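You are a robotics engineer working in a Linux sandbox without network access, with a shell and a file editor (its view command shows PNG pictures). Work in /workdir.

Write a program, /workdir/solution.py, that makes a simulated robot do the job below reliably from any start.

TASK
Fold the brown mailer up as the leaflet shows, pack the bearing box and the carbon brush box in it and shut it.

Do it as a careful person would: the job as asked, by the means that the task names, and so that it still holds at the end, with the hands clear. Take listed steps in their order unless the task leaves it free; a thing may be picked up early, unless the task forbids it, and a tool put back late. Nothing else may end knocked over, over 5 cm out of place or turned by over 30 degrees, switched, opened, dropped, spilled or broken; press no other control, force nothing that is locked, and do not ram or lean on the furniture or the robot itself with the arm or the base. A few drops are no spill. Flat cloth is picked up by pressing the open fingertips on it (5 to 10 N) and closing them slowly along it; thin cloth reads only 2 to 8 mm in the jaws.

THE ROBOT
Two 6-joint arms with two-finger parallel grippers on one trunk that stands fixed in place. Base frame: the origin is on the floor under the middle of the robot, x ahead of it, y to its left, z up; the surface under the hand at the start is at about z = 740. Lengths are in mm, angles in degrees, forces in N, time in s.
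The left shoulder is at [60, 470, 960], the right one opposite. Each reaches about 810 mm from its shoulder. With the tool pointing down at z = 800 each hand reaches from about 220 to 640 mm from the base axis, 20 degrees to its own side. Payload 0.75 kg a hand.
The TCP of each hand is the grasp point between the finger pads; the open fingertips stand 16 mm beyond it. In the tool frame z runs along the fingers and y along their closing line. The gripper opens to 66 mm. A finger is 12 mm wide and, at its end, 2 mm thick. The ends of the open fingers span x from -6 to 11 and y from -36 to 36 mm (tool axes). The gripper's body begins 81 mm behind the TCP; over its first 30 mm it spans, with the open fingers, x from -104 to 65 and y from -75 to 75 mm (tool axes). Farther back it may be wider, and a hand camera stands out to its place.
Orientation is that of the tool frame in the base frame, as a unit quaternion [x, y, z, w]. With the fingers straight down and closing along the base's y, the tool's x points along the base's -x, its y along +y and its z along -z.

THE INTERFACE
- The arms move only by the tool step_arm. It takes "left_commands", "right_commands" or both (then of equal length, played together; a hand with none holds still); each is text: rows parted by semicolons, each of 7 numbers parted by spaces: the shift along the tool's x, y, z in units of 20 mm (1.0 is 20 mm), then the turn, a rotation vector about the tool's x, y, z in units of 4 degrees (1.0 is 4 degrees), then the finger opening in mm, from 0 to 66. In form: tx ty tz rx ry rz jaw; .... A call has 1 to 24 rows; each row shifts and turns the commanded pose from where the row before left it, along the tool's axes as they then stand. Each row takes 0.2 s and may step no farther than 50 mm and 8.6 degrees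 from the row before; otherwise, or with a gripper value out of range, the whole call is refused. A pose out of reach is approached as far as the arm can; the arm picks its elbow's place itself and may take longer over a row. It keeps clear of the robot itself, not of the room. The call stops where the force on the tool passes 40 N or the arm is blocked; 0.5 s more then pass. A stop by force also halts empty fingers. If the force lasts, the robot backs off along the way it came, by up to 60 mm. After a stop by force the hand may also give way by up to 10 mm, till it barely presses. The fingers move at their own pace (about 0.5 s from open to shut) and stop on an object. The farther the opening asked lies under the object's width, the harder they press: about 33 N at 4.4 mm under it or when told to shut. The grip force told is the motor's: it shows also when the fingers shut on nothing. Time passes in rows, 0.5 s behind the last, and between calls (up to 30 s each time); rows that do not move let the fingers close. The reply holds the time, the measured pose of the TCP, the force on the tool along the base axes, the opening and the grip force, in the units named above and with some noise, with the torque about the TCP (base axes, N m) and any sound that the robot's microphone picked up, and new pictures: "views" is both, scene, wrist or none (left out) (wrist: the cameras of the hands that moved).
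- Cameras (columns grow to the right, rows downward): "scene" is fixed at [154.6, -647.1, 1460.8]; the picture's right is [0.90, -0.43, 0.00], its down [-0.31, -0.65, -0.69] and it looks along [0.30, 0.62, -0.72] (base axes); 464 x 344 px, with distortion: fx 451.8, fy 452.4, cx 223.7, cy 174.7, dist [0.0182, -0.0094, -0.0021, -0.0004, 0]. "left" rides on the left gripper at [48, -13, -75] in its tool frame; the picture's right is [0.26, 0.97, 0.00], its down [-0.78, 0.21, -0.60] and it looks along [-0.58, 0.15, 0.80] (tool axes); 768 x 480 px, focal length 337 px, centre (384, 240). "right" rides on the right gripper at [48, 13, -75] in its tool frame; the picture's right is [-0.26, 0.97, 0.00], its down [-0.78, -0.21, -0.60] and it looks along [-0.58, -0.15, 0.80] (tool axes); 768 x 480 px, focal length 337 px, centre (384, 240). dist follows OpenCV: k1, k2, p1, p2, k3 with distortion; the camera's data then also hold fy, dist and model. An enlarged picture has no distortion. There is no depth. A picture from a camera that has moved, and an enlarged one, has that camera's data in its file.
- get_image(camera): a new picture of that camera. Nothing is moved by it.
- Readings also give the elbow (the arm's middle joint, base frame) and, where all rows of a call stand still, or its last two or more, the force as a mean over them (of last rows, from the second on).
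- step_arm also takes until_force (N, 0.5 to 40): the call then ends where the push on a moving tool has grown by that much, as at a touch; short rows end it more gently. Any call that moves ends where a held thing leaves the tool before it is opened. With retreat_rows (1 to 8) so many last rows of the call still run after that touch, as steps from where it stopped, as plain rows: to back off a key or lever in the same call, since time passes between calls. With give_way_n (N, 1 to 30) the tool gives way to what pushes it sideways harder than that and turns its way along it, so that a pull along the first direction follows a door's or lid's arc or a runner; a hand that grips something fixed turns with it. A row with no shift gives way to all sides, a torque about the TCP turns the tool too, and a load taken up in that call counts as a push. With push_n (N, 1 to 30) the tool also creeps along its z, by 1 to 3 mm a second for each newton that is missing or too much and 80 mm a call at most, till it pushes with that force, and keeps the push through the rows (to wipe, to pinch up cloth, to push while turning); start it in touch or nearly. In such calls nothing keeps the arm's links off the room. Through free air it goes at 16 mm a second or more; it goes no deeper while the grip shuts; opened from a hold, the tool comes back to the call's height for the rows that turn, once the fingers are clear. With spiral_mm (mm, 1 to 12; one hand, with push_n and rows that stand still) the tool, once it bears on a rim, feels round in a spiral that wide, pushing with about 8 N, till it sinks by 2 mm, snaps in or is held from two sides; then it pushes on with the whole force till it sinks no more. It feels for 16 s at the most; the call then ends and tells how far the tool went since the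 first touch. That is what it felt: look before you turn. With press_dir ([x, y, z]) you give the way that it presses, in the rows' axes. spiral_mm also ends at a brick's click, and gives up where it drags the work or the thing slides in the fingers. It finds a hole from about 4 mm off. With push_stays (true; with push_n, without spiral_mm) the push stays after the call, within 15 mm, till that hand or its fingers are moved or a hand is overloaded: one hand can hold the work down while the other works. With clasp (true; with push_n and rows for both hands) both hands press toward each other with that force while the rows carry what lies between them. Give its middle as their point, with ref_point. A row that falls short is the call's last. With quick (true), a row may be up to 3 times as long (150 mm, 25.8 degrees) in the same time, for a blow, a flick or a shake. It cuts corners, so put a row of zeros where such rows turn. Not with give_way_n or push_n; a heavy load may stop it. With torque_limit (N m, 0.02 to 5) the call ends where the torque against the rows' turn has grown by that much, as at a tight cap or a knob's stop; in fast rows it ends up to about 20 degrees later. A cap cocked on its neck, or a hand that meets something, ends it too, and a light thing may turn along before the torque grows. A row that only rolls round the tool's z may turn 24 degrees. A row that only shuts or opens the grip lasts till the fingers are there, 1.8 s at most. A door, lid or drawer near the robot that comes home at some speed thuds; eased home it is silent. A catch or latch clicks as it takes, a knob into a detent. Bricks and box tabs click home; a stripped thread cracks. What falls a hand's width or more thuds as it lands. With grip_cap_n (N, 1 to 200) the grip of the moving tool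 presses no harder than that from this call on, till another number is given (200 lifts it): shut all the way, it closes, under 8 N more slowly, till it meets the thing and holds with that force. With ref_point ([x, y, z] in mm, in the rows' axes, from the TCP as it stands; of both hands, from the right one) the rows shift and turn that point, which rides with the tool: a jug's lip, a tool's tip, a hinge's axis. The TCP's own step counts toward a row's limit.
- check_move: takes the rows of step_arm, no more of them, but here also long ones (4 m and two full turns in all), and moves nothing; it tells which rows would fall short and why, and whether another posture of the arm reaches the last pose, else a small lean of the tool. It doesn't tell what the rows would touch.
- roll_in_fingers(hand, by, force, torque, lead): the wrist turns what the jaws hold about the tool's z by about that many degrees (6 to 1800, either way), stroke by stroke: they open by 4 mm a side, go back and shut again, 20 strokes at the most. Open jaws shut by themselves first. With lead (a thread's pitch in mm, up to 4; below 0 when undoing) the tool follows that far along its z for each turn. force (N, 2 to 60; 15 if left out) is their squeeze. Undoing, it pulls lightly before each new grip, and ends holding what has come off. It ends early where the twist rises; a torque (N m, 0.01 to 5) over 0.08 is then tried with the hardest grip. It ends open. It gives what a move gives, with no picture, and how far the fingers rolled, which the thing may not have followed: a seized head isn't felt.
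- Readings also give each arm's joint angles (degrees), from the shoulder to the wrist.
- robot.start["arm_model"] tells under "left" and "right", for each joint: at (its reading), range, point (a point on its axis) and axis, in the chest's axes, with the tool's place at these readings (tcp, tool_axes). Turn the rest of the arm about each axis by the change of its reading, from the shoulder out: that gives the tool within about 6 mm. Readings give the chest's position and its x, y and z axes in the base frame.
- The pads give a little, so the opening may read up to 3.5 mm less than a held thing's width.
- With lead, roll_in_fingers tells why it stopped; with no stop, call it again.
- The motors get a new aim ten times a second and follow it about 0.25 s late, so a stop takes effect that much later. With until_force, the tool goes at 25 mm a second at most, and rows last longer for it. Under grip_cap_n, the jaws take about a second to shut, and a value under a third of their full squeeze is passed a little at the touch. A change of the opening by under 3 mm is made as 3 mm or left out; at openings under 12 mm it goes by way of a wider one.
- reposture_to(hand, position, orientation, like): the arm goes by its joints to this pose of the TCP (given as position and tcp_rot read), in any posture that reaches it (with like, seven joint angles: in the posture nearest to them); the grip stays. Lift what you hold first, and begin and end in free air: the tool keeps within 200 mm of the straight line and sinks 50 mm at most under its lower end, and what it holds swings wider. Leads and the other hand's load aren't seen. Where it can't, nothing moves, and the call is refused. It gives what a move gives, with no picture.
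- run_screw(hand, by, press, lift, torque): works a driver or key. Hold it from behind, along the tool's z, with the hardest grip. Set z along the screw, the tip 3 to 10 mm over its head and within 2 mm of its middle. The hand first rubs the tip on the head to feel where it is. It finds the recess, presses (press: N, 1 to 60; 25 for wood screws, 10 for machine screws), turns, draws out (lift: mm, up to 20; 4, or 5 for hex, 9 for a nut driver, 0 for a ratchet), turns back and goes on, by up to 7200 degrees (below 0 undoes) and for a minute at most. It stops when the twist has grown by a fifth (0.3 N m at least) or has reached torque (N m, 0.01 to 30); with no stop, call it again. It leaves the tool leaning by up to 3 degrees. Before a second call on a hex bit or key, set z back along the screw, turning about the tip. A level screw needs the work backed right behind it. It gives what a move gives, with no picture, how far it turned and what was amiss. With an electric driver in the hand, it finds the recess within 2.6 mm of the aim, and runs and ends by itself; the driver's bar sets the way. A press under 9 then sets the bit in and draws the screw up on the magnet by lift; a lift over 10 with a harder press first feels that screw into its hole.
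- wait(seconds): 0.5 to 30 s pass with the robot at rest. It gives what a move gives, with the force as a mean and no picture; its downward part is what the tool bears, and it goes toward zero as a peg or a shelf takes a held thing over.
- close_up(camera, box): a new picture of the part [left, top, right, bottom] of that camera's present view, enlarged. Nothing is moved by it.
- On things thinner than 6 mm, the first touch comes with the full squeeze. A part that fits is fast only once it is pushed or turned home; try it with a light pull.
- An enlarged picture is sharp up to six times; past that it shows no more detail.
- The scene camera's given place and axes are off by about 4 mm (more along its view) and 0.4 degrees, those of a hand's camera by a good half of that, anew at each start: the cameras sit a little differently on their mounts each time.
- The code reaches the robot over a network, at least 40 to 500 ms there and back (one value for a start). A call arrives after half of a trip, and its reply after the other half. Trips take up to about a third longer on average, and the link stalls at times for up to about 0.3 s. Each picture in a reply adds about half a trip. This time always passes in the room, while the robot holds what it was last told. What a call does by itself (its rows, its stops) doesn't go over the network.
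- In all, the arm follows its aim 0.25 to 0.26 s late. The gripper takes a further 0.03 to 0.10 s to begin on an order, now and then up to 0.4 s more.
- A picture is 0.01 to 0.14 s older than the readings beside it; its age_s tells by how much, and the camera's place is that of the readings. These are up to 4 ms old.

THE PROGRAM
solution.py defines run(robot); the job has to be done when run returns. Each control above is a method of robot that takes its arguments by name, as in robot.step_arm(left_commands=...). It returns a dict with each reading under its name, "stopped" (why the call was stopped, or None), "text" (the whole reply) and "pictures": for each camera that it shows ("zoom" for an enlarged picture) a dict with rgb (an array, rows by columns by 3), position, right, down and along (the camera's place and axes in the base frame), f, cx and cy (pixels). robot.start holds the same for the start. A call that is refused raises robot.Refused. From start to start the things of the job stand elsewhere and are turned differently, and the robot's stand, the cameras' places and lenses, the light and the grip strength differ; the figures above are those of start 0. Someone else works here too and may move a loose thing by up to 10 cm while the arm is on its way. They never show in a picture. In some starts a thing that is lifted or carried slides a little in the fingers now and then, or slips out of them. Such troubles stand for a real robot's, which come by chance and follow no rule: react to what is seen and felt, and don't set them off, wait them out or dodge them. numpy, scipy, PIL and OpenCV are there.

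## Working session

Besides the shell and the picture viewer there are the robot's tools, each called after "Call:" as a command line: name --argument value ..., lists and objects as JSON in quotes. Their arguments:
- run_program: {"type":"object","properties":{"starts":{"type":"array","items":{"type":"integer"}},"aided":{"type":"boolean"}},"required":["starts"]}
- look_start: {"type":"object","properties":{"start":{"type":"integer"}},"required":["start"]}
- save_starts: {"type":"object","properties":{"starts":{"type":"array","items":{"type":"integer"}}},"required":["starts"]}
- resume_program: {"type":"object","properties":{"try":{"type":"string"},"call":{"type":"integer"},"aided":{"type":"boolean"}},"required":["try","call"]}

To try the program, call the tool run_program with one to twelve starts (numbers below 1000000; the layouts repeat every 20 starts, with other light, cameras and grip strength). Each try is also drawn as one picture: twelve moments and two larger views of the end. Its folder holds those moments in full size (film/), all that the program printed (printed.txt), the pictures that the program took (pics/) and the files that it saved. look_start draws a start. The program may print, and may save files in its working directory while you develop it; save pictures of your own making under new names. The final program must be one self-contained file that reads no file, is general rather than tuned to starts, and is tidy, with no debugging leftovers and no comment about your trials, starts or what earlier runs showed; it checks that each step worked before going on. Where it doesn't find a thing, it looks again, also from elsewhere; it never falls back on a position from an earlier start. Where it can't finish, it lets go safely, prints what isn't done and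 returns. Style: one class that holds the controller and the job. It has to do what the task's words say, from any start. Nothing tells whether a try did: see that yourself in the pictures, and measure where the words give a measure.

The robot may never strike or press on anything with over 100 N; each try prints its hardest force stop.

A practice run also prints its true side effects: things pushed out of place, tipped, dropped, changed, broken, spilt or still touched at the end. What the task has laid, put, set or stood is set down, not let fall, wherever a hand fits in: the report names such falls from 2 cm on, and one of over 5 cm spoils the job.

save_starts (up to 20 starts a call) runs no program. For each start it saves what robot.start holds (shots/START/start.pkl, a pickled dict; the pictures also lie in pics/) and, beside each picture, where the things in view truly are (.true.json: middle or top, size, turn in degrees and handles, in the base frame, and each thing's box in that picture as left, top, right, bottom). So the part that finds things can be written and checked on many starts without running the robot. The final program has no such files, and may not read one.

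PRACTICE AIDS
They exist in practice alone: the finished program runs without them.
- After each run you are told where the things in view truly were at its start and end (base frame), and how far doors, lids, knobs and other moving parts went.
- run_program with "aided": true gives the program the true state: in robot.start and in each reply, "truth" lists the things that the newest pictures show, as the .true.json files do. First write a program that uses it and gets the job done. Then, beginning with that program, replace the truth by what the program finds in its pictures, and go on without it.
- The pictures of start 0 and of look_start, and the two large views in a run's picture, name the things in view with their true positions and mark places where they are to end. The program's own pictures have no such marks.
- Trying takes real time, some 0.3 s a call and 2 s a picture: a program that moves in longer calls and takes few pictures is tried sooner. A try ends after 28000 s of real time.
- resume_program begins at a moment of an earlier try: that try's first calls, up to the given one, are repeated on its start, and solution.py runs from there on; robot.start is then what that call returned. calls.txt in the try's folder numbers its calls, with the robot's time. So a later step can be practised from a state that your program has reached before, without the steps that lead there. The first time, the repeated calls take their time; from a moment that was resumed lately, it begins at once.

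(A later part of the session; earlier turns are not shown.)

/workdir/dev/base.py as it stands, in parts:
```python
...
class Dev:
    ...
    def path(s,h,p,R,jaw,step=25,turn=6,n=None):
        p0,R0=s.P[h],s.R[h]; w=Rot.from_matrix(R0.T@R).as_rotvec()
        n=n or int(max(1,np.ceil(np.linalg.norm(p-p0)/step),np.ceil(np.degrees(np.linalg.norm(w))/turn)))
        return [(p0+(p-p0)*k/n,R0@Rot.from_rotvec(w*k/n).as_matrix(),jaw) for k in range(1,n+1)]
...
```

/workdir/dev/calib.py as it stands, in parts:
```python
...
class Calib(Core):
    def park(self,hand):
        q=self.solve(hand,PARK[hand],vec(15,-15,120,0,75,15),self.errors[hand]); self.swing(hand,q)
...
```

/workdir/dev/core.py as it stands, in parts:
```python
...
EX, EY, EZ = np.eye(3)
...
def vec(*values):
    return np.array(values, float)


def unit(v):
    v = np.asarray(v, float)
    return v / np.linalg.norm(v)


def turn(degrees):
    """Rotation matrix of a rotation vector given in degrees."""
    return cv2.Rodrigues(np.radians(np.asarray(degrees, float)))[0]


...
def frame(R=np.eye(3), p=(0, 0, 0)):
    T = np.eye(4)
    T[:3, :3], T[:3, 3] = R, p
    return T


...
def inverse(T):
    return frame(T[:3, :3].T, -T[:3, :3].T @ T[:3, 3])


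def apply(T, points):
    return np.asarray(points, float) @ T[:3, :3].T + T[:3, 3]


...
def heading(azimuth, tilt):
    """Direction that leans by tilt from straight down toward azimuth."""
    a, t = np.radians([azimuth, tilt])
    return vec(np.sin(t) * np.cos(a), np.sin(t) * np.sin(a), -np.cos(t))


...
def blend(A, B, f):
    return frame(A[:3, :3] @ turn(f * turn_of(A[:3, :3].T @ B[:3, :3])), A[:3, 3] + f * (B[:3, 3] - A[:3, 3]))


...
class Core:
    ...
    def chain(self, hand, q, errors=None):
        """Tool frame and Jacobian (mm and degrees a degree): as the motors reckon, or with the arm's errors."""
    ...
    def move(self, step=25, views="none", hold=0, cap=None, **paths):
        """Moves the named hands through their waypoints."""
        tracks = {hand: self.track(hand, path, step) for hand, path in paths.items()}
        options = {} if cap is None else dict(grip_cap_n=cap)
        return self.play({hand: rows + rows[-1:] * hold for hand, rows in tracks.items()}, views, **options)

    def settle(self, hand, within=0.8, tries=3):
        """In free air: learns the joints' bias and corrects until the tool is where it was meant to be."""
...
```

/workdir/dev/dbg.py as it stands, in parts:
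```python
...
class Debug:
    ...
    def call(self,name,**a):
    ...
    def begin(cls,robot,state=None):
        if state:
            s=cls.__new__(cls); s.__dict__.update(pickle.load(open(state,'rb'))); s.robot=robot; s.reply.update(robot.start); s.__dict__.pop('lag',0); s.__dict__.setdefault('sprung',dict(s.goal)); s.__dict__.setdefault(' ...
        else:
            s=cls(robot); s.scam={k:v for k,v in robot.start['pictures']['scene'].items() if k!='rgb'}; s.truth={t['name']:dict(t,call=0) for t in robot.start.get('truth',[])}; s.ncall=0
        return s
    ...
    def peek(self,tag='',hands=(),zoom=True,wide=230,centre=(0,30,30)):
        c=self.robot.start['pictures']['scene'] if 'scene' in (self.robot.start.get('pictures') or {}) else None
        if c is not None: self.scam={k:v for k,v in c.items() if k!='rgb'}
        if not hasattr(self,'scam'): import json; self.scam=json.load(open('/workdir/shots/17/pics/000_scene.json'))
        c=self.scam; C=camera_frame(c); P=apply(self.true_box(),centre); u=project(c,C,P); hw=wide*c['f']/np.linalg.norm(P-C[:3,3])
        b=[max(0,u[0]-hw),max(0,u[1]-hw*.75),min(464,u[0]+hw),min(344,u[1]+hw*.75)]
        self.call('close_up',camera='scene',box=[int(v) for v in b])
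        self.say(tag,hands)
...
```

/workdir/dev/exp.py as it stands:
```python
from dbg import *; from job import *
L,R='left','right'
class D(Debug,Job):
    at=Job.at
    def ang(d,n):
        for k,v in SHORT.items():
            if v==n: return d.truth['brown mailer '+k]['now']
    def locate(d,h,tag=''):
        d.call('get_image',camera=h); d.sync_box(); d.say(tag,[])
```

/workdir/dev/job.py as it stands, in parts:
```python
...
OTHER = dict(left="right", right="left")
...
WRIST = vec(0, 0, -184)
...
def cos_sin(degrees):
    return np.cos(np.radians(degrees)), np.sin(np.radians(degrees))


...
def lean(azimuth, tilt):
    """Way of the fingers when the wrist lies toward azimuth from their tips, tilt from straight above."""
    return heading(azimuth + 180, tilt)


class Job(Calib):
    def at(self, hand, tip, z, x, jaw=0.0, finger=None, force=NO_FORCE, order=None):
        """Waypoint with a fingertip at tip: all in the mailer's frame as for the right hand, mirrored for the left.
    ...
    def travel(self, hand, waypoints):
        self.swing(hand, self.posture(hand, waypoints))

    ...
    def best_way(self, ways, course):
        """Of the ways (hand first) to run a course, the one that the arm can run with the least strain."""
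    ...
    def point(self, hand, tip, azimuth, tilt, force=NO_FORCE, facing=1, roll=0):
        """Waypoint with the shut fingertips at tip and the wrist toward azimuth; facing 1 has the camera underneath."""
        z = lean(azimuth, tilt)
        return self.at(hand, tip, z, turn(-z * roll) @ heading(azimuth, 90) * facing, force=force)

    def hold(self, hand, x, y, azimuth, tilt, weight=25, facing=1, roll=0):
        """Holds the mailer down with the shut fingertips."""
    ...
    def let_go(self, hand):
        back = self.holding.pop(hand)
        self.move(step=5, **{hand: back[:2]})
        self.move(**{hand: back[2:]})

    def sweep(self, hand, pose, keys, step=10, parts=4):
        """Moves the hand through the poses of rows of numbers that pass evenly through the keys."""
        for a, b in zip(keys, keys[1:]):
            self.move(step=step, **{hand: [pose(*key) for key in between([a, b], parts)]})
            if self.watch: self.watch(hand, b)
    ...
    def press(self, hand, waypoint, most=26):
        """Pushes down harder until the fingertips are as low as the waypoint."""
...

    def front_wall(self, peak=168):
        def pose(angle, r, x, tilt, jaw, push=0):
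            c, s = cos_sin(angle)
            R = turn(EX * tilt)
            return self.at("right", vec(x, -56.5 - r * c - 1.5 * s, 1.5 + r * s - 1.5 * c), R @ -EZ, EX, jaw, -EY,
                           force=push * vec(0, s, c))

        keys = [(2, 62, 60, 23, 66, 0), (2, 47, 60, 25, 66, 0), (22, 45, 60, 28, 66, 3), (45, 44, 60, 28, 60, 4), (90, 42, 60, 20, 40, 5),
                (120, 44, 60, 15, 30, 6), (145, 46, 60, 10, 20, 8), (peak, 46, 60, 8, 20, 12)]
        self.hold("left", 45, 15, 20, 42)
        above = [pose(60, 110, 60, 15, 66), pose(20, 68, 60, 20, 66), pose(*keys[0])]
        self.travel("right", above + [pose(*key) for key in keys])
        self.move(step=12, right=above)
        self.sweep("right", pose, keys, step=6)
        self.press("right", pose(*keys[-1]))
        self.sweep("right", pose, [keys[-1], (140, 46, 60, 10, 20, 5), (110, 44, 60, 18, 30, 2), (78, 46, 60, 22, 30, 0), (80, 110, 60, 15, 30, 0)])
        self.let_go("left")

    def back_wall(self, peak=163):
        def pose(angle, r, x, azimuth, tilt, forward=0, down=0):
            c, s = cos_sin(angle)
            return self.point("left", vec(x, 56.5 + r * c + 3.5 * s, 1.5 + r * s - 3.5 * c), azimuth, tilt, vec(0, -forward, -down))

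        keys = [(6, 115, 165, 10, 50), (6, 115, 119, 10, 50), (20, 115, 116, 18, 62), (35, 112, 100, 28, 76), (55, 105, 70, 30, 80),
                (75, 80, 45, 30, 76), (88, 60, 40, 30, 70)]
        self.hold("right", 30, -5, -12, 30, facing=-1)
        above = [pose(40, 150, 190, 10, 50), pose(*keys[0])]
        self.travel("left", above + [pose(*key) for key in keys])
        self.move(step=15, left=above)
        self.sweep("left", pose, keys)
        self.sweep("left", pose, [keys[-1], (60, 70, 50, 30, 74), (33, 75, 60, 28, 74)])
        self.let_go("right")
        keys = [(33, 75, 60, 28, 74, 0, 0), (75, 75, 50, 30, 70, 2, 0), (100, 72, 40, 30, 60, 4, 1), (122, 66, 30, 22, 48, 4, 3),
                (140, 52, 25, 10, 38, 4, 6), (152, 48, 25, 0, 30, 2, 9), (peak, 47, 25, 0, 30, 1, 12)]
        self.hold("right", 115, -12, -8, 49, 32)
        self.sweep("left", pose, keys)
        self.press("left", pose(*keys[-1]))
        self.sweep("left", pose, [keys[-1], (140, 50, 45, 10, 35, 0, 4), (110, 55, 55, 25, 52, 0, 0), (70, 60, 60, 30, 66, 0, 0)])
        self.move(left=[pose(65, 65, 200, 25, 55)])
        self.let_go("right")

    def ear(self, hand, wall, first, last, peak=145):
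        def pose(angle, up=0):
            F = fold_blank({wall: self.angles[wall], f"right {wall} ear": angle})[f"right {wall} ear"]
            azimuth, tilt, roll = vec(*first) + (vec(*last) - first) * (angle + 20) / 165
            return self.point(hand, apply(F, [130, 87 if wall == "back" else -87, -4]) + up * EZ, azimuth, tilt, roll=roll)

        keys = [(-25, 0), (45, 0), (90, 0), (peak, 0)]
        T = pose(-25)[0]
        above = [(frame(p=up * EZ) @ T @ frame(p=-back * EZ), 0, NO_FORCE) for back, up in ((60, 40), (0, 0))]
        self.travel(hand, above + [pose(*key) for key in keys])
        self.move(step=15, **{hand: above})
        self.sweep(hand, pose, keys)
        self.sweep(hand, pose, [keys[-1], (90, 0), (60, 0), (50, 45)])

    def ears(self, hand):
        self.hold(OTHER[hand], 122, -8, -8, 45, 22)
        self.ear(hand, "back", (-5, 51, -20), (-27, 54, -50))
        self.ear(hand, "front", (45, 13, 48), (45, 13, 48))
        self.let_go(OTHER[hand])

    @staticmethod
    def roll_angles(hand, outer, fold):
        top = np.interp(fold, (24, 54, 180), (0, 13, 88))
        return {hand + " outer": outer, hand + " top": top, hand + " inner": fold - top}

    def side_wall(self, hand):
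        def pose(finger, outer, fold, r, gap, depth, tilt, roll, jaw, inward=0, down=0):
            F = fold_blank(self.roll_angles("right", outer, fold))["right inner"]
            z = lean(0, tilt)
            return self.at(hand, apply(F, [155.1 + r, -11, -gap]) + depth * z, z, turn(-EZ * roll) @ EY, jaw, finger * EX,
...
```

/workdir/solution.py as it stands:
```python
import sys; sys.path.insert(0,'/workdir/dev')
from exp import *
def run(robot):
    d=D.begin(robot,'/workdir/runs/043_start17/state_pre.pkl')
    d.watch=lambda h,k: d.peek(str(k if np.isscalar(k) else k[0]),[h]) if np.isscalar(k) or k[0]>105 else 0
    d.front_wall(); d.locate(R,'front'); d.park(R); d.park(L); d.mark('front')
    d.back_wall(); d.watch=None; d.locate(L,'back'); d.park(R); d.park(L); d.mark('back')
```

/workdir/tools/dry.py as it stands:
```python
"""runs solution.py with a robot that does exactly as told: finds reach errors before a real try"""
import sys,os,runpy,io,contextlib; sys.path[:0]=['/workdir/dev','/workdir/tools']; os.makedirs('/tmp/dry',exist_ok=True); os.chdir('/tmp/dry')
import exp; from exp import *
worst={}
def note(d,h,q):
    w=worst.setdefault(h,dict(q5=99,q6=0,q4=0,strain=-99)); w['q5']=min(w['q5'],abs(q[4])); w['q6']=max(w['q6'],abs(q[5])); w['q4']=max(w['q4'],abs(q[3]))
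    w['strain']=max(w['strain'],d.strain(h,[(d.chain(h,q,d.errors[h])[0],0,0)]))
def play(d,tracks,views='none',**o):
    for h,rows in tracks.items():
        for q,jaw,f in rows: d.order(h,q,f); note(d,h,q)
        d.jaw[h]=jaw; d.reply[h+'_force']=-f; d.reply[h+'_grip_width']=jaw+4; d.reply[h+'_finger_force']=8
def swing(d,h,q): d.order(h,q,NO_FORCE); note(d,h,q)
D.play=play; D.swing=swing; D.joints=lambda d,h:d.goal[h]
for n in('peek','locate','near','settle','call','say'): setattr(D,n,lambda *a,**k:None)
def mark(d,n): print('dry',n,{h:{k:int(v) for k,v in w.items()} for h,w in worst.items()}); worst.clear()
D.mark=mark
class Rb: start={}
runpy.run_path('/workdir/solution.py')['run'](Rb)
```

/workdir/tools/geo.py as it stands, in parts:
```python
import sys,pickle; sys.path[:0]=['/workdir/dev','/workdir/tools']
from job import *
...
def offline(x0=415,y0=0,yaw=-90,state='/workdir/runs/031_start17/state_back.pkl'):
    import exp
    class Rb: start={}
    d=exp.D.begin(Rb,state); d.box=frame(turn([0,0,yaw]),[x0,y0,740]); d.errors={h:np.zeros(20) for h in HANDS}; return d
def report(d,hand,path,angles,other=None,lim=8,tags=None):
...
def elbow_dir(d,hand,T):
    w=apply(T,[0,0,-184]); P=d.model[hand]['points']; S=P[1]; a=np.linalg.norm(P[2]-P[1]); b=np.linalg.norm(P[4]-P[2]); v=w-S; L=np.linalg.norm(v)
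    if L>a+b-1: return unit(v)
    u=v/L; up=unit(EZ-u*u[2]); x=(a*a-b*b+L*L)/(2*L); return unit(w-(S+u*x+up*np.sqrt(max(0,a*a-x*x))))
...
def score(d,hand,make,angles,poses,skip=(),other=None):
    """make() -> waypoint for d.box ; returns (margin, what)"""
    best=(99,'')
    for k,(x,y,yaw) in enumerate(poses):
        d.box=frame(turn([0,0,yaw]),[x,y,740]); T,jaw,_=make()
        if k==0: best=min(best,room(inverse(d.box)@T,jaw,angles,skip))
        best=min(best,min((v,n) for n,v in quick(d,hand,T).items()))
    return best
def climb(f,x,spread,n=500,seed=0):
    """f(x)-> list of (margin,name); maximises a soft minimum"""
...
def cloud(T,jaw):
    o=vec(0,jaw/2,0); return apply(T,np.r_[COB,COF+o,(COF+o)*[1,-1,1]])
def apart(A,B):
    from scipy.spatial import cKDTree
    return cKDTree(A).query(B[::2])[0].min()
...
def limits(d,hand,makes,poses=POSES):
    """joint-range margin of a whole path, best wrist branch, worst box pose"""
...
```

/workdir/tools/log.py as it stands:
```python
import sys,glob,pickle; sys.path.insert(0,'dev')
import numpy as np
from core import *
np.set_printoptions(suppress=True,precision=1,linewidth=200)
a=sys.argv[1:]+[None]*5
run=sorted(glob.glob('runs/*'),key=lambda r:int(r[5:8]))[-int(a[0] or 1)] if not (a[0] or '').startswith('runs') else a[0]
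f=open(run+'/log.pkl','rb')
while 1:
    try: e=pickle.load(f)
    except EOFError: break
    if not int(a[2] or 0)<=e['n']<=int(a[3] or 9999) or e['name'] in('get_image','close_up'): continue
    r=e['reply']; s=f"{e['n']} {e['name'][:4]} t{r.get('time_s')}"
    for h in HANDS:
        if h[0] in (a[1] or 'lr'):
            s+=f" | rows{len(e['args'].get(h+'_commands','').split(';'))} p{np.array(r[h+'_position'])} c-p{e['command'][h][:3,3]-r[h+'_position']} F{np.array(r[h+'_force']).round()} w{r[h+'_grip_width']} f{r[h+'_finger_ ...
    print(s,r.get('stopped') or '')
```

```bash
cd /workdir; python tools/log.py 1 lr 209 230 | cut -c1-260; python tools/log.py runs/045_start17 l 212 228 | cut -c1-160
```

```text
209 repo t327.8 | rows1 p[399.4 109.8 856.8] c-p[-94.4 297.1 130.4] F[-2.  2.  0.] w62.0 f0.1 | rows1 p[ 307.8 -403.1  982.5] c-p[1.1 0.8 4.3] F[ 1. -1.  0.] w62.5 f0.0 
210 step t330.1 | rows6 p[391.7  63.1 767.6] c-p[ 4.5 -5.   5.4] F[-3.  2.  2.] w0.0 f16.5 | rows1 p[ 307.8 -403.1  982.5] c-p[1.1 0.8 4.3] F[-0. -0.  0.] w62.5 f0.2 
211 step t331.8 | rows4 p[391.4  62.7 754.8] c-p[ 4.8 -4.5  6.1] F[-3.  3.  2.] w0.0 f15.8 | rows1 p[ 307.8 -403.1  982.5] c-p[1.1 0.8 4.3] F[ 1. -0.  1.] w62.5 f0.0 
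212 step t333.4 | rows4 p[391.5  63.2 753.6] c-p[-10.3  11.  -19.3] F[ 7. -7. 17.] w0.0 f15.6 | rows1 p[ 307.8 -403.1  982.6] c-p[1.1 0.8 4.2] F[ 0. -0.  0.] w62.5 f0.1 
213 step t334.4 | rows1 p[391.5  63.3 753.5] c-p[-13.7  14.5 -26.7] F[ 7. -8. 23.] w0.0 f15.7 | rows1 p[ 307.8 -403.1  982.6] c-p[1.1 0.8 4.2] F[ 0. -1.  0.] w62.5 f0.1 
214 repo t336.3 | rows1 p[391.3  63.5 753.6] c-p[-13.5  14.3 -26.8] F[ 7. -8. 23.] w0.0 f16.1 | rows1 p[322.1 -53.7 862. ] c-p[ -13.2 -348.6  124.8] F[-2. -3.  1.] w62.5 f0.1 
215 step t338.9 | rows1 p[391.2  63.7 753.6] c-p[-13.4  14.1 -26.8] F[ 7. -6. 24.] w0.0 f16.1 | rows9 p[308.8 -51.2 771.7] c-p[-1.7  1.1  0.8] F[1. 1. 2.] w66.0 f0.0 
216 step t340.6 | rows1 p[391.1  63.7 753.5] c-p[-13.3  14.1 -26.7] F[ 6. -7. 23.] w0.0 f16.5 | rows4 p[322.8 -47.4 772.3] c-p[2.9 5.  5. ] F[-2. -2.  1.] w66.0 f0.0 
217 step t342.2 | rows1 p[391.1  63.7 753.5] c-p[-13.3  14.1 -26.7] F[ 5. -7. 23.] w0.0 f15.4 | rows4 p[326.3 -44.8 791.7] c-p[ 2.4  5.7 23.2] F[ 2.  4. -3.] w66.0 f0.1 
218 step t343.8 | rows1 p[391.   63.8 753.5] c-p[-13.2  14.  -26.7] F[ 5. -7. 22.] w0.0 f15.8 | rows4 p[333.8 -44.7 803.2] c-p[ 9.8  9.2 31.3] F[-1. -0. -5.] w61.0 f1.1 
219 step t346.2 | rows1 p[391.1  64.  753.5] c-p[-13.3  13.8 -26.7] F[ 4. -6. 23.] w0.0 f16.0 | rows8 p[361.2 -41.5 808.9] c-p[10.2  1.   7.3] F[-6. -6.  1.] w40.5 f1.8 
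220 step t347.8 | rows1 p[391.1  64.1 753.5] c-p[-13.3  13.7 -26.7] F[ 5. -7. 23.] w0.0 f16.3 | rows4 p[379.8 -39.3 800.7] c-p[11.2 -0.4  6.4] F[-8. -5.  1.] w31.2 f1.3 
222 step t349.8 | rows1 p[391.1  64.6 753.7] c-p[-13.3  13.2 -26.9] F[-1.  1.  5.] w0.5 f1.0 | rows4 p[389.8 -39.4 790.8] c-p[12.3 -0.4 -1.8] F[2. 3. 6.] w19.8 f0.0 stopped in row 4 (left hand): the force on the tool passed its limit at 40 N (the readings are 
212 step t333.4 | rows4 p[388.7  62.2 753.8] c-p[-10.5  11.4 -19.4] F[ 7. -7. 16.] w0.0 f16.2 
213 step t334.6 | rows1 p[388.5  62.4 753.7] c-p[-13.9  15.1 -27.5] F[ 7. -8. 22.] w0.0 f15.7 
214 repo t336.5 | rows1 p[388.4  62.6 753.7] c-p[-13.8  14.9 -27.5] F[ 6. -9. 22.] w0.0 f16.1 
215 step t339.0 | rows1 p[388.3  62.7 753.7] c-p[-13.7  14.8 -27.5] F[ 7. -7. 23.] w0.0 f16.2 
216 step t340.7 | rows1 p[388.4  62.9 753.6] c-p[-13.8  14.6 -27.4] F[ 6. -8. 22.] w0.0 f16.2 
218 step t342.6 | rows1 p[388.3  63.  753.6] c-p[-13.7  14.5 -27.4] F[ 5. -8. 22.] w0.0 f15.8 
220 step t344.7 | rows1 p[388.3  63.1 753.6] c-p[-13.7  14.4 -27.4] F[ 5. -8. 23.] w0.0 f16.0 
222 step t347.4 | rows1 p[388.4  63.4 753.6] c-p[-13.8  14.1 -27.4] F[ 5. -7. 21.] w0.0 f15.4 
224 step t349.4 | rows1 p[388.2  63.5 753.5] c-p[-13.6  14.  -27.3] F[ 6. -7. 23.] w0.0 f16.2 
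226 step t351.4 | rows1 p[388.4  64.  753.4] c-p[-13.8  13.5 -27.2] F[ 5. -6. 23.] w0.0 f15.6 
228 step t353.8 | rows1 p[388.2  64.  753.5] c-p[-13.6  13.5 -27.3] F[ 4. -5. 25.] w0.0 f15.7 
```

```bash
cd /workdir; cat > /tmp/t.py <<'EOF'
import sys; sys.path.insert(0,"/workdir/tools")
from geo import *
d=offline(394,11,-77)
H=d.point('left',vec(45,15,6.3),20,42)
def pose(angle, r, x, tilt, jaw, push=0):
    c, s = cos_sin(angle); R = turn(EX * tilt)
    return d.at("right", vec(x, -56.5 - r * c - 1.5 * s, 1.5 + r * s - 1.5 * c), R @ -EZ, EX, jaw, -EY)
keys=[(90, 42, 60, 20, 40),(120, 44, 60, 15, 30, 6), (138,45,60,12,22),(145, 46, 60, 10, 20, 8), (168, 46, 60, 8, 20, 12)]
an=[dict(front=k[0],back=24) for k in keys]
report(d,'right',[pose(*k) for k in keys],an,H,tags=keys)
report(d,'left',[H]*5,an)
EOF
python /tmp/t.py; python tools/log.py runs/045_start17 r 224 228 | cut -c1-160
```

```text
(90, 42, 60, 20, 40) q[ 60  36  90 -22  42 -29] R470 hands47 tip-front:0 fing-front:4
(120, 44, 60, 15, 30, 6) q[ 57  40  82 -14  48 -38] R495 hands21 tip-front:-0 fing-front:8
(138, 45, 60, 12, 22) q[ 55  43  78 -10  51 -42] R508 hands9 tip-front:-0
(145, 46, 60, 10, 20, 8) q[ 54  45  75  -8  53 -44] R516 hands3 tip-front:-0
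(168, 46, 60, 8, 20, 12) q[ 53  48  71  -6  55 -47] R527 hands1 tip-front:-0
0 q[  37   44   95   68   38 -114] R453 tip-floor:-0
1 q[  37   44   95   68   38 -114] R453 tip-floor:-0
2 q[  37   44   95   68   38 -114] R453 tip-floor:-0
3 q[  37   44   95   68   38 -114] R453 tip-floor:-0
4 q[  37   44   95   68   38 -114] R453 tip-floor:-0
224 step t349.4 | rows4 p[379.2 -39.2 800.3] c-p[11.8 -0.5  6.8] F[-7. -3.  2.] w30.5 f1.6 
226 step t351.4 | rows4 p[392.2 -38.2 788.2] c-p[10.3 -1.3 -0.8] F[-12.  -9.  12.] w21.8 f2.9 
228 step t353.8 | rows4 p[372.5 -40.4 805.1] c-p[ 3.8  6.4 24.5] F[ 1.  5. -3.] w30.8 f0.9 
```

```bash
cd /workdir; python - <<'EOF'
s=open('tools/dry.py').read()
s=s.replace('''def play(d,tracks,views='none',**o):
''','''import geo
def arm(d,h):
    q=d.goal[h]; T=d.chain(h,q,d.errors[h])[0]; w=apply(T,WRIST); f=geo.elbow_dir(d,h,T); a=unit(np.cross(f,EZ)); b=np.cross(f,a)
    return np.r_[geo.cloud(T,max(0,d.jaw[h])),[w-f*t+38*(a*np.cos(k)+b*np.sin(k)) for t in range(0,240,20) for k in np.arange(0,6.28,.52)]]
def play(d,tracks,views='none',**o):
''').replace('''        d.jaw[h]=jaw;''','''        d.jaw[h]=jaw; worst[h]['apart']=min(worst[h].get('apart',999),geo.apart(arm(d,'left'),arm(d,'right')));''').replace("sys.path[:0]","import time; sys.path[:0]")
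open('tools/dry.py','w').write(s)
s=open('dev/job.py').read()
s=s.replace("R @ -EZ, EX, jaw, -EY,","R @ -EZ, -EX, jaw, -EY,")
open('dev/job.py','w').write(s)
EOF
python tools/dry.py | tail; sed -i 's/R @ -EZ, EX, jaw/R @ -EZ, -EX, jaw/' /tmp/t.py; sed -i 's/^keys=\[/keys=[(2,62,60,23,66),(22,45,60,28,66),(45,44,60,28,60),/; s/front=k\[0\]/front=max(28,k[0])/' /tmp/t.py; python /tmp/t.py | head -8
```

```text
dry front {'left': {'q5': 37, 'q6': 112, 'q4': 64, 'strain': -87, 'apart': 66}, 'right': {'q5': 33, 'q6': 44, 'q4': 170, 'strain': -6, 'apart': 39}}
dry back {'right': {'q5': 31, 'q6': 130, 'q4': 77, 'strain': -59, 'apart': 162}, 'left': {'q5': 25, 'q6': 135, 'q4': 80, 'strain': -14, 'apart': 89}}
the right hand can't reach its work
(2, 62, 60, 23, 66)  hands90 
(22, 45, 60, 28, 66)  hands81 fing-front:-1 tip-front:-0
(45, 44, 60, 28, 60)  hands75 tip-front:-1 fing-front:-1
(90, 42, 60, 20, 40)  hands56 tip-front:-0 fing-front:4
(120, 44, 60, 15, 30, 6)  hands41 tip-front:-0 fing-front:8
(138, 45, 60, 12, 22)  hands41 tip-front:-0
(145, 46, 60, 10, 20, 8)  hands40 tip-front:-0
```

```bash
cd /workdir; python - <<'EOF'
s=open('dev/job.py').read()
s=s.replace("R @ -EZ, -EX, jaw, -EY,","R @ -EZ, EX, jaw, -EY,").replace("            R = turn(EX * tilt)\n","            R = turn(EY * np.interp(angle, (45, 120), (0, 18))) @ turn(EX * tilt)\n")
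open('dev/job.py','w').write(s)
EOF
python tools/dry.py | tail
```

```text
dry front {'left': {'q5': 37, 'q6': 112, 'q4': 64, 'strain': -87, 'apart': 79}, 'right': {'q5': 24, 'q6': 66, 'q4': 44, 'strain': -4, 'apart': 12}}
dry back {'right': {'q5': 31, 'q6': 130, 'q4': 77, 'strain': -59, 'apart': 162}, 'left': {'q5': 25, 'q6': 135, 'q4': 80, 'strain': -14, 'apart': 89}}
```

Call:
resume_program --try "043_start17" --call 208 --aided true

```text
start 17: the program ran to its end; ended at 452 s after 82 calls; force stops 0; side effects: none; picture: runs/052_start17/film.png
truly, at the start (base frame, mm): brown mailer middle [345.0, 23.0, 741.0], turned -87.0 degrees; bearing box middle [443.0, 352.0, 749.0], turned 171.0 degrees; brown mailer inside top [349.0, 24.0, 743.0], turned -87.0 degrees; carbon brush box middle [431.0, -275.0, 748.0], turned 22.0 degrees; brown mailer right outer wall middle [352.0, -97.0, 741.0], turned to -0.0 degrees (shut 90.0, open 0.0); brown mailer right wall top middle [354.0, -128.0, 741.0], turned to 0.0 degrees (shut 90.0, open 0.0); brown mailer right inner wall middle [356.0, -159.0, 741.0], turned to 0.0 degrees (shut 90.0, open 0.0); brown mailer right front ear middle [269.0, -96.0, 741.0], turned to -0.0 degrees (shut 90.0, open 0.0); brown mailer right back ear middle [434.0, -86.0, 741.0], turned to 0.0 degrees (shut 90.0, open 0.0); brown mailer front wall middle [262.0, 19.0, 741.0], turned to 0.0 degrees (shut 90.0, open 0.0); brown mailer back wall middle [429.0, 28.0, 741.0], turned to -0.0 degrees (shut 90.0, open 0.0); brown mailer left inner wall middle [335.0, 205.0, 741.0], turned to 0.0 degrees (shut 90.0, open 0.0); brown mailer right lid wing middle [518.0, -69.0, 741.0], turned to 0.0 degrees (shut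 90.0, open 0.0); brown mailer left wall top middle [337.0, 175.0, 741.0], turned to 0.0 degrees (shut 90.0, open 0.0); brown mailer left back ear middle [421.0, 143.0, 741.0], turned to 0.0 degrees (shut 90.0, open 0.0); brown mailer left outer wall middle [338.0, 144.0, 741.0], turned to -0.0 degrees (shut 90.0, open 0.0)
truly, at the end (base frame, mm): brown mailer middle [382.0, 7.0, 742.0], turned -71.0 degrees; bearing box middle [443.0, 352.0, 749.0], turned 171.0 degrees; brown mailer inside top [386.0, 9.0, 743.0], turned -71.0 degrees; carbon brush box middle [431.0, -275.0, 748.0], turned 22.0 degrees; black plug middle [310.0, -368.0, 770.0], turned -90.0 degrees; green plug middle [348.0, -368.0, 770.0], turned -90.0 degrees; brown plug middle [386.0, -368.0, 770.0], turned -90.0 degrees; blue plug middle [424.0, -368.0, 770.0], turned -90.0 degrees; folded work shorts middle [412.0, 587.0, 764.0], turned -89.0 degrees; brown mailer left inner wall middle [325.0, 178.0, 753.0], turned to 23.4 degrees (shut 90.0, open 0.0); brown mailer left lid wing middle [411.0, 125.0, 852.0], turned to 2.4 degrees (shut 90.0, open 0.0); folded work shorts middle [403.0, 582.0, 748.0], turned -91.0 degrees; brown mailer left wall top middle [334.0, 151.0, 742.0], turned to 0.6 degrees (shut 90.0, open 0.0); brown mailer right inner wall middle [440.0, -163.0, 753.0], turned to 23.9 degrees (shut 90.0, open 0.0); brown mailer right front ear middle [349.0, -118.0, 769.0], turned to -43.6 degrees (shut 90.0, open 0.0); brown mailer left back ear middle [405.0, 136.0, 767.0], turned to -8.2 degrees (shut 90.0, open 0.0)
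truly, parts that move: brown mailer right outer wall turns from 90 (shut) to 0 (open) degrees: -0 at the start, -0.1 to 3.9 on the way, -0 at the end; brown mailer right wall top turns from 90 (shut) to 0 (open) degrees: 0 at the start, 0 to 1.4 on the way, 1.4 at the end; brown mailer right inner wall turns from 90 (shut) to 0 (open) degrees: 0 at the start, 0 to 24 on the way, 23.9 at the end; brown mailer right front ear turns from 90 (shut) to 0 (open) degrees: -0 at the start, -78.9 to -0 on the way, -43.6 at the end; brown mailer right back ear turns from 90 (shut) to 0 (open) degrees: 0 at the start, -22 to 0 on the way, -8.2 at the end; brown mailer front wall turns from 90 (shut) to 0 (open) degrees: 0 at the start, 0 to 161.7 on the way, 94.3 at the end; brown mailer back wall turns from 90 (shut) to 0 (open) degrees: -0 at the start, -0 to 146.3 on the way, 84.6 at the end; brown mailer left inner wall turns from 90 (shut) to 0 (open) degrees: 0 at the start, 0 to 23.5 on the way, 23.4 at the end
221 120 B24 F122 li24 ri24 box[394, 12, 741]-77  r:(60,-36,40) F(2,-8,2) w30/2
223 145 F143 lfe-16 rfe-16 box[395, 12, 741]-76  r:(62,-20,31) F(7,-13,12) w22/3
225 168 F160 lfe-75 rfe-75 box[395, 13, 741]-76  r:(62,-13,20) F(3,-8,15) w20/1
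227 -19 lfe-79 rfe-79 box[395, 13, 741]-76  r:(62,-12,18) F(-1,-3,28) w20/0
229 -25  box[395, 13, 741]-76  r:(62,-13,18) F(-1,-1,31) w19/0
231 -26  box[395, 13, 741]-76  r:(62,-13,18) F(-4,1,29) w19/0
233 140 F144 lfe-44 rfe-44 box[395, 13, 741]-76  r:(63,-20,30) F(-4,4,0) w20/1
235 110 F110 box[395, 13, 741]-76  r:(61,-42,42) F(-3,4,-2) w31/0
240 front F94 box[395, 13, 741]-76 
MARK front call 242
267 122 B115 lw3 L3 box[383, 7, 741]-72  l:(-30,18,55) F(2,5,0) w0/16
269 140 B135 box[383, 7, 741]-72  l:(-25,14,34) F(-4,1,5) w0/16
271 152 B138 lbe-5 rbe-5 box[383, 7, 741]-72  l:(-26,19,26) F(-5,3,8) w0/16
273 163 B141 lbe-9 rbe-9 box[383, 7, 741]-72  l:(-26,19,24) F(-0,6,13) w0/16
275 -19 B143 lbe-14 rbe-14 box[383, 7, 741]-72  l:(-27,19,22) F(4,9,14) w0/16
277 -24 lbe-18 rbe-18 box[383, 7, 741]-72  l:(-27,18,22) F(9,9,17) w0/16
279 -26 B146 lbe-22 rbe-22 box[383, 7, 741]-72  l:(-27,17,21) F(9,10,19) w0/16
281 140 B126 lbe-8 L1 rbe-8 box[382, 7, 741]-71  l:(-46,21,31) F(3,2,-2) w0/16
283 110 B94 box[382, 7, 742]-71  l:(-54,42,55) F(-3,-3,1) w0/16
288 back  box[382, 7, 742]-71 
MARK back call 290
```

```bash
cd /workdir
cat > solution.py <<'EOF'
import sys; sys.path.insert(0,'/workdir/dev')
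from exp import *
def run(robot):
    d=D.begin(robot,'/workdir/runs/043_start17/state_pre.pkl')
    def pose(angle, r, x, tilt, jaw, push=0):
        c, s = cos_sin(angle)
        Q = turn(EY * np.interp(angle, (45, 120), (0, 18))) @ turn(EX * tilt)
        return d.at("right", vec(x, -56.5 - r * c - 1.5 * s, 1.5 + r * s - 1.5 * c), Q @ -EZ, EX, jaw, -EY, force=push * vec(0, s, c))
    keys = [(2, 62, 60, 23, 66, 0), (2, 47, 60, 25, 66, 0), (22, 45, 60, 28, 66, 3), (45, 44, 60, 28, 60, 4), (60,43,60,25,50,4)]
    d.hold("left", 55, 15, 20, 42)
    above = [pose(60, 110, 60, 15, 66), pose(20, 68, 60, 20, 66), pose(*keys[0])]
    d.travel("right", above + [pose(*key) for key in keys]); d.move(step=12, right=above); d.sweep("right", pose, keys, step=6)
    last=keys[-1]
    for peak,dwell in((100,0),(100,10),(100,30),(135,0),(135,5),(135,10),(135,30),(135,60)):
        k=(peak,44,60,15,30,6); d.sweep(R,pose,[last,k],parts=6); t=d.reply['time_s']
        for w in range(0,dwell,30): d.call('wait',seconds=min(30,dwell-w))
        d.peek(f'at {peak} {dwell}',[R]); last=(peak*.4,44,60,25,40,0); d.sweep(R,pose,[k,last],parts=6,step=20); d.peek('  rest')
    d.call('wait',seconds=30); d.peek('later')
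EOF
python tools/dry.py | tail -3
```

```text
(no output)
```

Call:
resume_program --try "043_start17" --call 208 --aided true

```text
start 17: the program ran to its end; ended at 571 s after 52 calls; force stops 0; side effects: mailer is still touched; picture: runs/053_start17/film.png
truly, at the start (base frame, mm): brown mailer middle [345.0, 23.0, 741.0], turned -87.0 degrees; bearing box middle [443.0, 352.0, 749.0], turned 171.0 degrees; brown mailer inside top [349.0, 24.0, 743.0], turned -87.0 degrees; carbon brush box middle [431.0, -275.0, 748.0], turned 22.0 degrees; brown mailer right outer wall middle [352.0, -97.0, 741.0], turned to -0.0 degrees (shut 90.0, open 0.0); brown mailer right wall top middle [354.0, -128.0, 741.0], turned to 0.0 degrees (shut 90.0, open 0.0); brown mailer right inner wall middle [356.0, -159.0, 741.0], turned to 0.0 degrees (shut 90.0, open 0.0); brown mailer right front ear middle [269.0, -96.0, 741.0], turned to -0.0 degrees (shut 90.0, open 0.0); brown mailer right back ear middle [434.0, -86.0, 741.0], turned to 0.0 degrees (shut 90.0, open 0.0); brown mailer front wall middle [262.0, 19.0, 741.0], turned to 0.0 degrees (shut 90.0, open 0.0); brown mailer back wall middle [429.0, 28.0, 741.0], turned to -0.0 degrees (shut 90.0, open 0.0); brown mailer left inner wall middle [335.0, 205.0, 741.0], turned to 0.0 degrees (shut 90.0, open 0.0); brown mailer right lid wing middle [518.0, -69.0, 741.0], turned to 0.0 degrees (shut 90.0, open 0.0); brown mailer left wall top middle [337.0, 175.0, 741.0], turned to 0.0 degrees (shut 90.0, open 0.0); brown mailer left back ear middle [421.0, 143.0, 741.0], turned to 0.0 degrees (shut 90.0, open 0.0); brown mailer left outer wall middle [338.0, 144.0, 741.0], turned to -0.0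 degrees (shut 90.0, open 0.0)
truly, at the end (base frame, mm): brown mailer middle [397.0, 15.0, 741.0], turned -74.0 degrees; bearing box middle [443.0, 352.0, 749.0], turned 171.0 degrees; brown mailer inside top [400.0, 16.0, 743.0], turned -74.0 degrees; carbon brush box middle [431.0, -275.0, 748.0], turned 22.0 degrees; brown mailer left outer wall middle [363.0, 131.0, 742.0], turned to 0.1 degrees (shut 90.0, open 0.0); brown mailer right front ear middle [370.0, -113.0, 767.0], turned to -1.2 degrees (shut 90.0, open 0.0); brown mailer front wall middle [338.0, -2.0, 768.0], turned to 80.7 degrees (shut 90.0, open 0.0); brown mailer left back ear middle [442.0, 147.0, 752.0], turned to 0.3 degrees (shut 90.0, open 0.0); brown mailer back wall middle [475.0, 37.0, 753.0], turned to 23.9 degrees (shut 90.0, open 0.0); brown mailer left wall top middle [354.0, 160.0, 742.0], turned to 0.5 degrees (shut 90.0, open 0.0); brown mailer left front ear middle [306.0, 108.0, 767.0], turned to -1.2 degrees (shut 90.0, open 0.0); brown mailer right outer wall middle [431.0, -102.0, 742.0], turned to 0.0 degrees (shut 90.0, open 0.0); brown mailer left inner wall middle [346.0, 187.0, 753.0], turned to 23.4 degrees (shut 90.0, open 0.0); brown mailer right wall top middle [439.0, -131.0, 742.0], turned to 0.6 degrees (shut 90.0, open 0.0); brown mailer left lid wing middle [520.0, 157.0, 785.0], turned to -1.0 degrees (shut 90.0, open 0.0); brown mailer right inner wall middle [447.0, -158.0, 753.0], turned to 23.8 degrees (shut 90.0, open 0.0)
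truly, parts that move: brown mailer right outer wall turns from 90 (shut) to 0 (open) degrees: -0 at the start, -0 to 0.1 on the way, 0 at the end; brown mailer right wall top turns from 90 (shut) to 0 (open) degrees: 0 at the start, 0 to 0.8 on the way, 0.6 at the end; brown mailer right inner wall turns from 90 (shut) to 0 (open) degrees: 0 at the start, 0 to 24 on the way, 23.8 at the end; brown mailer right front ear turns from 90 (shut) to 0 (open) degrees: -0 at the start, -2.4 to -0 on the way, -1.2 at the end; brown mailer right back ear turns from 90 (shut) to 0 (open) degrees: 0 at the start, -0.1 to 0 on the way, -0.1 at the end; brown mailer front wall turns from 90 (shut) to 0 (open) degrees: 0 at the start, 0 to 135.7 on the way, 80.7 at the end; brown mailer back wall turns from 90 (shut) to 0 (open) degrees: -0 at the start, -0 to 23.9 on the way, 23.9 at the end; brown mailer left inner wall turns from 90 (shut) to 0 (open) degrees: 0 at the start, 0 to 23.5 on the way, 23.4 at the end
221 at 100 0 B24 F99 li24 ri24 box[396, 12, 741]-75  r:(61,-49,46) F(2,-7,0) w30/2
223   rest F50 box[396, 12, 741]-75 
226 at 100 10 F103 box[397, 13, 741]-75  r:(61,-44,46) F(0,-5,1) w30/2
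228   rest F60 box[397, 13, 741]-75 
231 at 100 30 F104 box[397, 14, 741]-74  r:(60,-41,47) F(1,-3,2) w31/1
233   rest F61 box[397, 14, 741]-74 
235 at 135 0 F131 box[397, 14, 741]-74  r:(60,-24,36) F(1,-5,5) w29/0
237   rest F69 box[397, 14, 741]-74 
240 at 135 5 F134 box[397, 14, 741]-74  r:(61,-23,35) F(-0,-4,3) w30/0
242   rest F78 box[397, 14, 741]-74 
245 at 135 10 F134 box[397, 14, 741]-74  r:(61,-22,35) F(0,-3,3) w32/1
247   rest F79 box[397, 14, 741]-74 
250 at 135 30 F134 box[397, 14, 741]-74  r:(62,-22,34) F(-1,-2,4) w31/1
252   rest F80 box[397, 14, 741]-74 
256 at 135 60 F136 lfe-2 rfe-2 box[397, 15, 741]-74  r:(62,-21,33) F(0,-2,5) w29/0
258   rest F81 box[397, 15, 741]-74 
260 later  box[397, 15, 741]-74
```

```bash
cd /workdir
cat > /tmp/t.py <<'EOF'
import sys; sys.path.insert(0,"/workdir/tools")
from geo import *
d=offline(370,5,-85); PO=[(360,-15,-82),(378,20,-90),(360,20,-82),(378,-15,-90)]
base={'front':88,'back':88,'right inner':26,'left inner':26,'lid':2}
def pose(h,s,a,e,hgt,az,tilt):
    c,sn=cos_sin(a); P=vec(90,s*56.5,hgt)+e*vec(c,-s*sn,0)+2*vec(sn,s*c,0); jaw=max(0,56.5-s*P[1]+2.5)
    return d.at(h,P,lean(az,tilt),heading(az,90),jaw,-s*EY)
A=(-40,30,90,120,155)
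for wall,x0 in(('back',[36,30,50,50,55,60,64,0,0]),('front',[30,32,20,20,20,20,20,0,0])):
    s=1 if wall=='back' else -1
    def f(x):
        out=[((46-x[0])*2+4,'h'),((x[1]-26)*3,'e'),((40-x[1])*3+5,'e'),(25-abs(x[8]),'az')]
        for h in HANDS:
            mk=[(lambda a=a,i=i:pose(h,s,a,x[1],x[0],x[7]+(x[8]-x[7])*i/4,x[2+i])) for i,a in enumerate(A)]
            out+=[score(d,h,m,{**base,f'{h} {wall} ear':max(a,0)},PO,skip=[f'{h} {wall} ear',wall,'lid',f'{h} wing']) for m,a in zip(mk,A)]+[limits(d,h,mk,PO)]
        return out
    x,sc=climb(f,x0,[3,3,5,5,4,4,3,8,5],300); print(wall,x,sc)
EOF
python /tmp/t.py
```

```text
back [39, 31, 53, 48, 51, 60, 67, -18, -3] [(18, 'h'), (14, 'e'), (33, 'e'), (22, 'az'), (15, 'li'), (17, 'sing'), (17, 'lw'), (11, 'li'), (5, 'li'), (54, 'limit'), (15, 'ri'), (21, 'sing'), (17, 'rw'), (11, 'ri'), (5, 'ri'), (51, 'limit')]
front [38, 34, 0, -4, 14, 1, 14, 0, 0] [(19, 'h'), (23, 'e'), (24, 'e'), (25, 'az'), (17, 'stand'), (23, 'stand'), (23, 'sing'), (25, 'lw'), (26, 'sing'), (74, 'limit'), (24, 'stand'), (32, 'lid'), (23, 'rw'), (25, 'rw'), (30, 'sing'), (74, 'limit')]
```

```bash
cd /workdir; python - <<'EOF'
s=open('dev/job.py').read()
a=s.index("    def ear(self"); b=s.index("    @staticmethod\n    def roll_angles")
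s=s[:a]+'''    def ear(self, hand, s, keys):
        """Pushes an ear round with one finger and pinches it against its wall, which the other finger backs."""
        def pose(angle, reach, height, azimuth, tilt, clear=1):
            c, n = cos_sin(angle)
            tip = vec(90, s * 56.5, height) + reach * vec(c, -s * n, 0) + 2 * vec(n, s * c, 0)
            return self.at(hand, tip, lean(azimuth, tilt), heading(azimuth, 90), np.clip(58 + clear - s * tip[1], 0, 66), -s * EY)

        T = pose(*keys[0])[0]
        above = [(frame(p=up * EZ) @ T @ frame(p=-back * EZ), 0, NO_FORCE) for back, up in ((60, 40), (0, 0))]
        self.travel(hand, above + [pose(*key) for key in keys])
        self.move(step=15, **{hand: above})
        self.sweep(hand, pose, keys)
        self.call("wait", seconds=4)
        T, jaw, _ = pose(*keys[-1])
        back = T[:3, 1] * np.sign(T[:3, 1] @ self.box[:3, 1] * s)
        opened = [(frame(p=back * (jaw - width) / 2) @ T, width, NO_FORCE) for width in np.linspace(jaw, 64, 7)[1:]]
        self.move(**{hand: opened})
        if self.watch: self.watch(hand, 0)
        T = frame(p=back * 3) @ opened[-1][0]
        self.move(step=12, **{hand: [(T @ frame(p=-d * EZ), 66, NO_FORCE) for d in (0, 85)]})

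    def ears(self, hand):
        self.hold(OTHER[hand], 30, -25, -13, 20, roll=194)
        self.ear(hand, 1, [(-45, 44, 27, -18, 52, 4), (30, 44, 28, -14, 48, 4), (90, 38, 36, -10, 51, 3), (120, 32, 39, -5, 60, 0), (152, 31, 39, -3, 65, -2)])
        self.ear(hand, -1, [(-45, 44, 28, 0, 22, 4), (30, 44, 28, 0, 22, 4), (90, 38, 30, 0, 22, 3), (120, 34, 32, 0, 20, 0), (152, 33, 32, 0, 20, -2)])
        self.let_go(OTHER[hand])

    def shift(self, target):
        """Takes the box by its front wall and slides it to the target."""
        def pose(hand, part, z, jaw):
            T, jaw, force = self.at(hand, vec(35, -56.5, z), lean(0, 8), EX, jaw)
            return blend(self.box, target, part) @ inverse(self.box) @ T, jaw, force

        def course(hand):
            return [pose(hand, part, 35, 0) for part in np.linspace(0, 1, 6)]

        hand, = self.best_way([(hand,) for hand in HANDS], course)
        self.travel(hand, [pose(hand, 0, 110, 50)] + course(hand))
        self.move(step=15, **{hand: [pose(hand, 0, z, 50) for z in (110, 35)]})
        self.settle(hand)
        self.move(cap=16, hold=5, **{hand: course(hand)[:1]})
        self.move(step=8, **{hand: course(hand)})
        self.settle(hand)
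        self.move(cap=200, hold=1, **{hand: [pose(hand, 1, 35, 40)]})
        self.move(step=15, **{hand: [pose(hand, 1, 110, 40)]})
        return hand

'''+s[b:]
s=s.replace("def front_wall(self, peak=168)","def front_wall(self, peak=150)").replace("(145, 46, 60, 10, 20, 8), (peak, 46, 60, 8, 20, 12)]","(138, 46, 60, 10, 20, 6), (peak, 46, 60, 8, 20, 12)]")
s=s.replace('self.hold("left", 45, 15, 20, 42)','self.hold("left", 55, 15, 20, 42)')
s=s.replace('''        self.press("right", pose(*keys[-1]))
''','''        self.press("right", pose(*keys[-1]))
        self.call("wait", seconds=6)
''').replace('''        self.press("left", pose(*keys[-1]))
''','''        self.press("left", pose(*keys[-1]))
        self.call("wait", seconds=6)
''').replace("def back_wall(self, peak=163)","def back_wall(self, peak=153)")
a=s.index("        keys = [(33, 75, 60, 28, 74, 0, 0)"); b=s.index('        self.hold("right", 115')
s=s[:a]+'''        keys = [(33, 75, 60, 28, 74, 0, 0), (75, 88, 42, 30, 70, 2, 0), (100, 88, 32, 30, 60, 3, 1), (122, 78, 22, 22, 48, 3, 3),
                (137, 52, 15, 10, 38, 3, 6), (peak, 47, 15, 0, 30, 1, 12)]
'''+s[b:]
open('dev/job.py','w').write(s)
EOF
cat > solution.py <<'EOF'
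import sys; sys.path.insert(0,'/workdir/dev')
from exp import *
def run(robot):
    d=D.begin(robot,'/workdir/runs/043_start17/state_pre.pkl')
    d.watch=lambda h,k: d.peek(str(k if np.isscalar(k) else k[0]),[h]) if np.isscalar(k) or k[0]>140 else 0
    d.front_wall(); d.locate(R,'front'); d.park(R); d.park(L); d.mark('front')
    d.back_wall(); d.locate(L,'back'); d.park(R); d.park(L); d.mark('back')
    goal=d.W@frame(turn([0,0,-86]),[368,5,740]); h=d.shift(goal); d.box=goal; d.locate(h,'shift'); d.park(h); d.mark('shift')
    d.watch=lambda h,k: d.peek(str(k if np.isscalar(k) else k[0]),[h]) if np.isscalar(k) or k[0]in(30,152) else 0
    for h in HANDS:
        d.ears(h); d.locate(h,'ears'); d.park(R); d.park(L); d.mark('ears'+h)
EOF
python tools/dry.py | tail
```

```text
dry front {'left': {'q5': 37, 'q6': 115, 'q4': 65, 'strain': -95, 'apart': 81}, 'right': {'q5': 24, 'q6': 65, 'q4': 44, 'strain': -4, 'apart': 18}}
dry back {'right': {'q5': 31, 'q6': 130, 'q4': 77, 'strain': -59, 'apart': 162}, 'left': {'q5': 26, 'q6': 135, 'q4': 80, 'strain': -14, 'apart': 80}}
dry shift {'right': {'q5': 48, 'q6': 49, 'q4': 3, 'strain': -38, 'apart': 260}}
dry earsleft {'right': {'q5': 28, 'q6': 130, 'q4': 15, 'strain': -63, 'apart': 47}, 'left': {'q5': 19, 'q6': 68, 'q4': 83, 'strain': 5, 'apart': 39}}
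dry earsright {'left': {'q5': 26, 'q6': 141, 'q4': 9, 'strain': -52, 'apart': 47}, 'right': {'q5': 24, 'q6': 144, 'q4': 101, 'strain': -14, 'apart': 38}}
```

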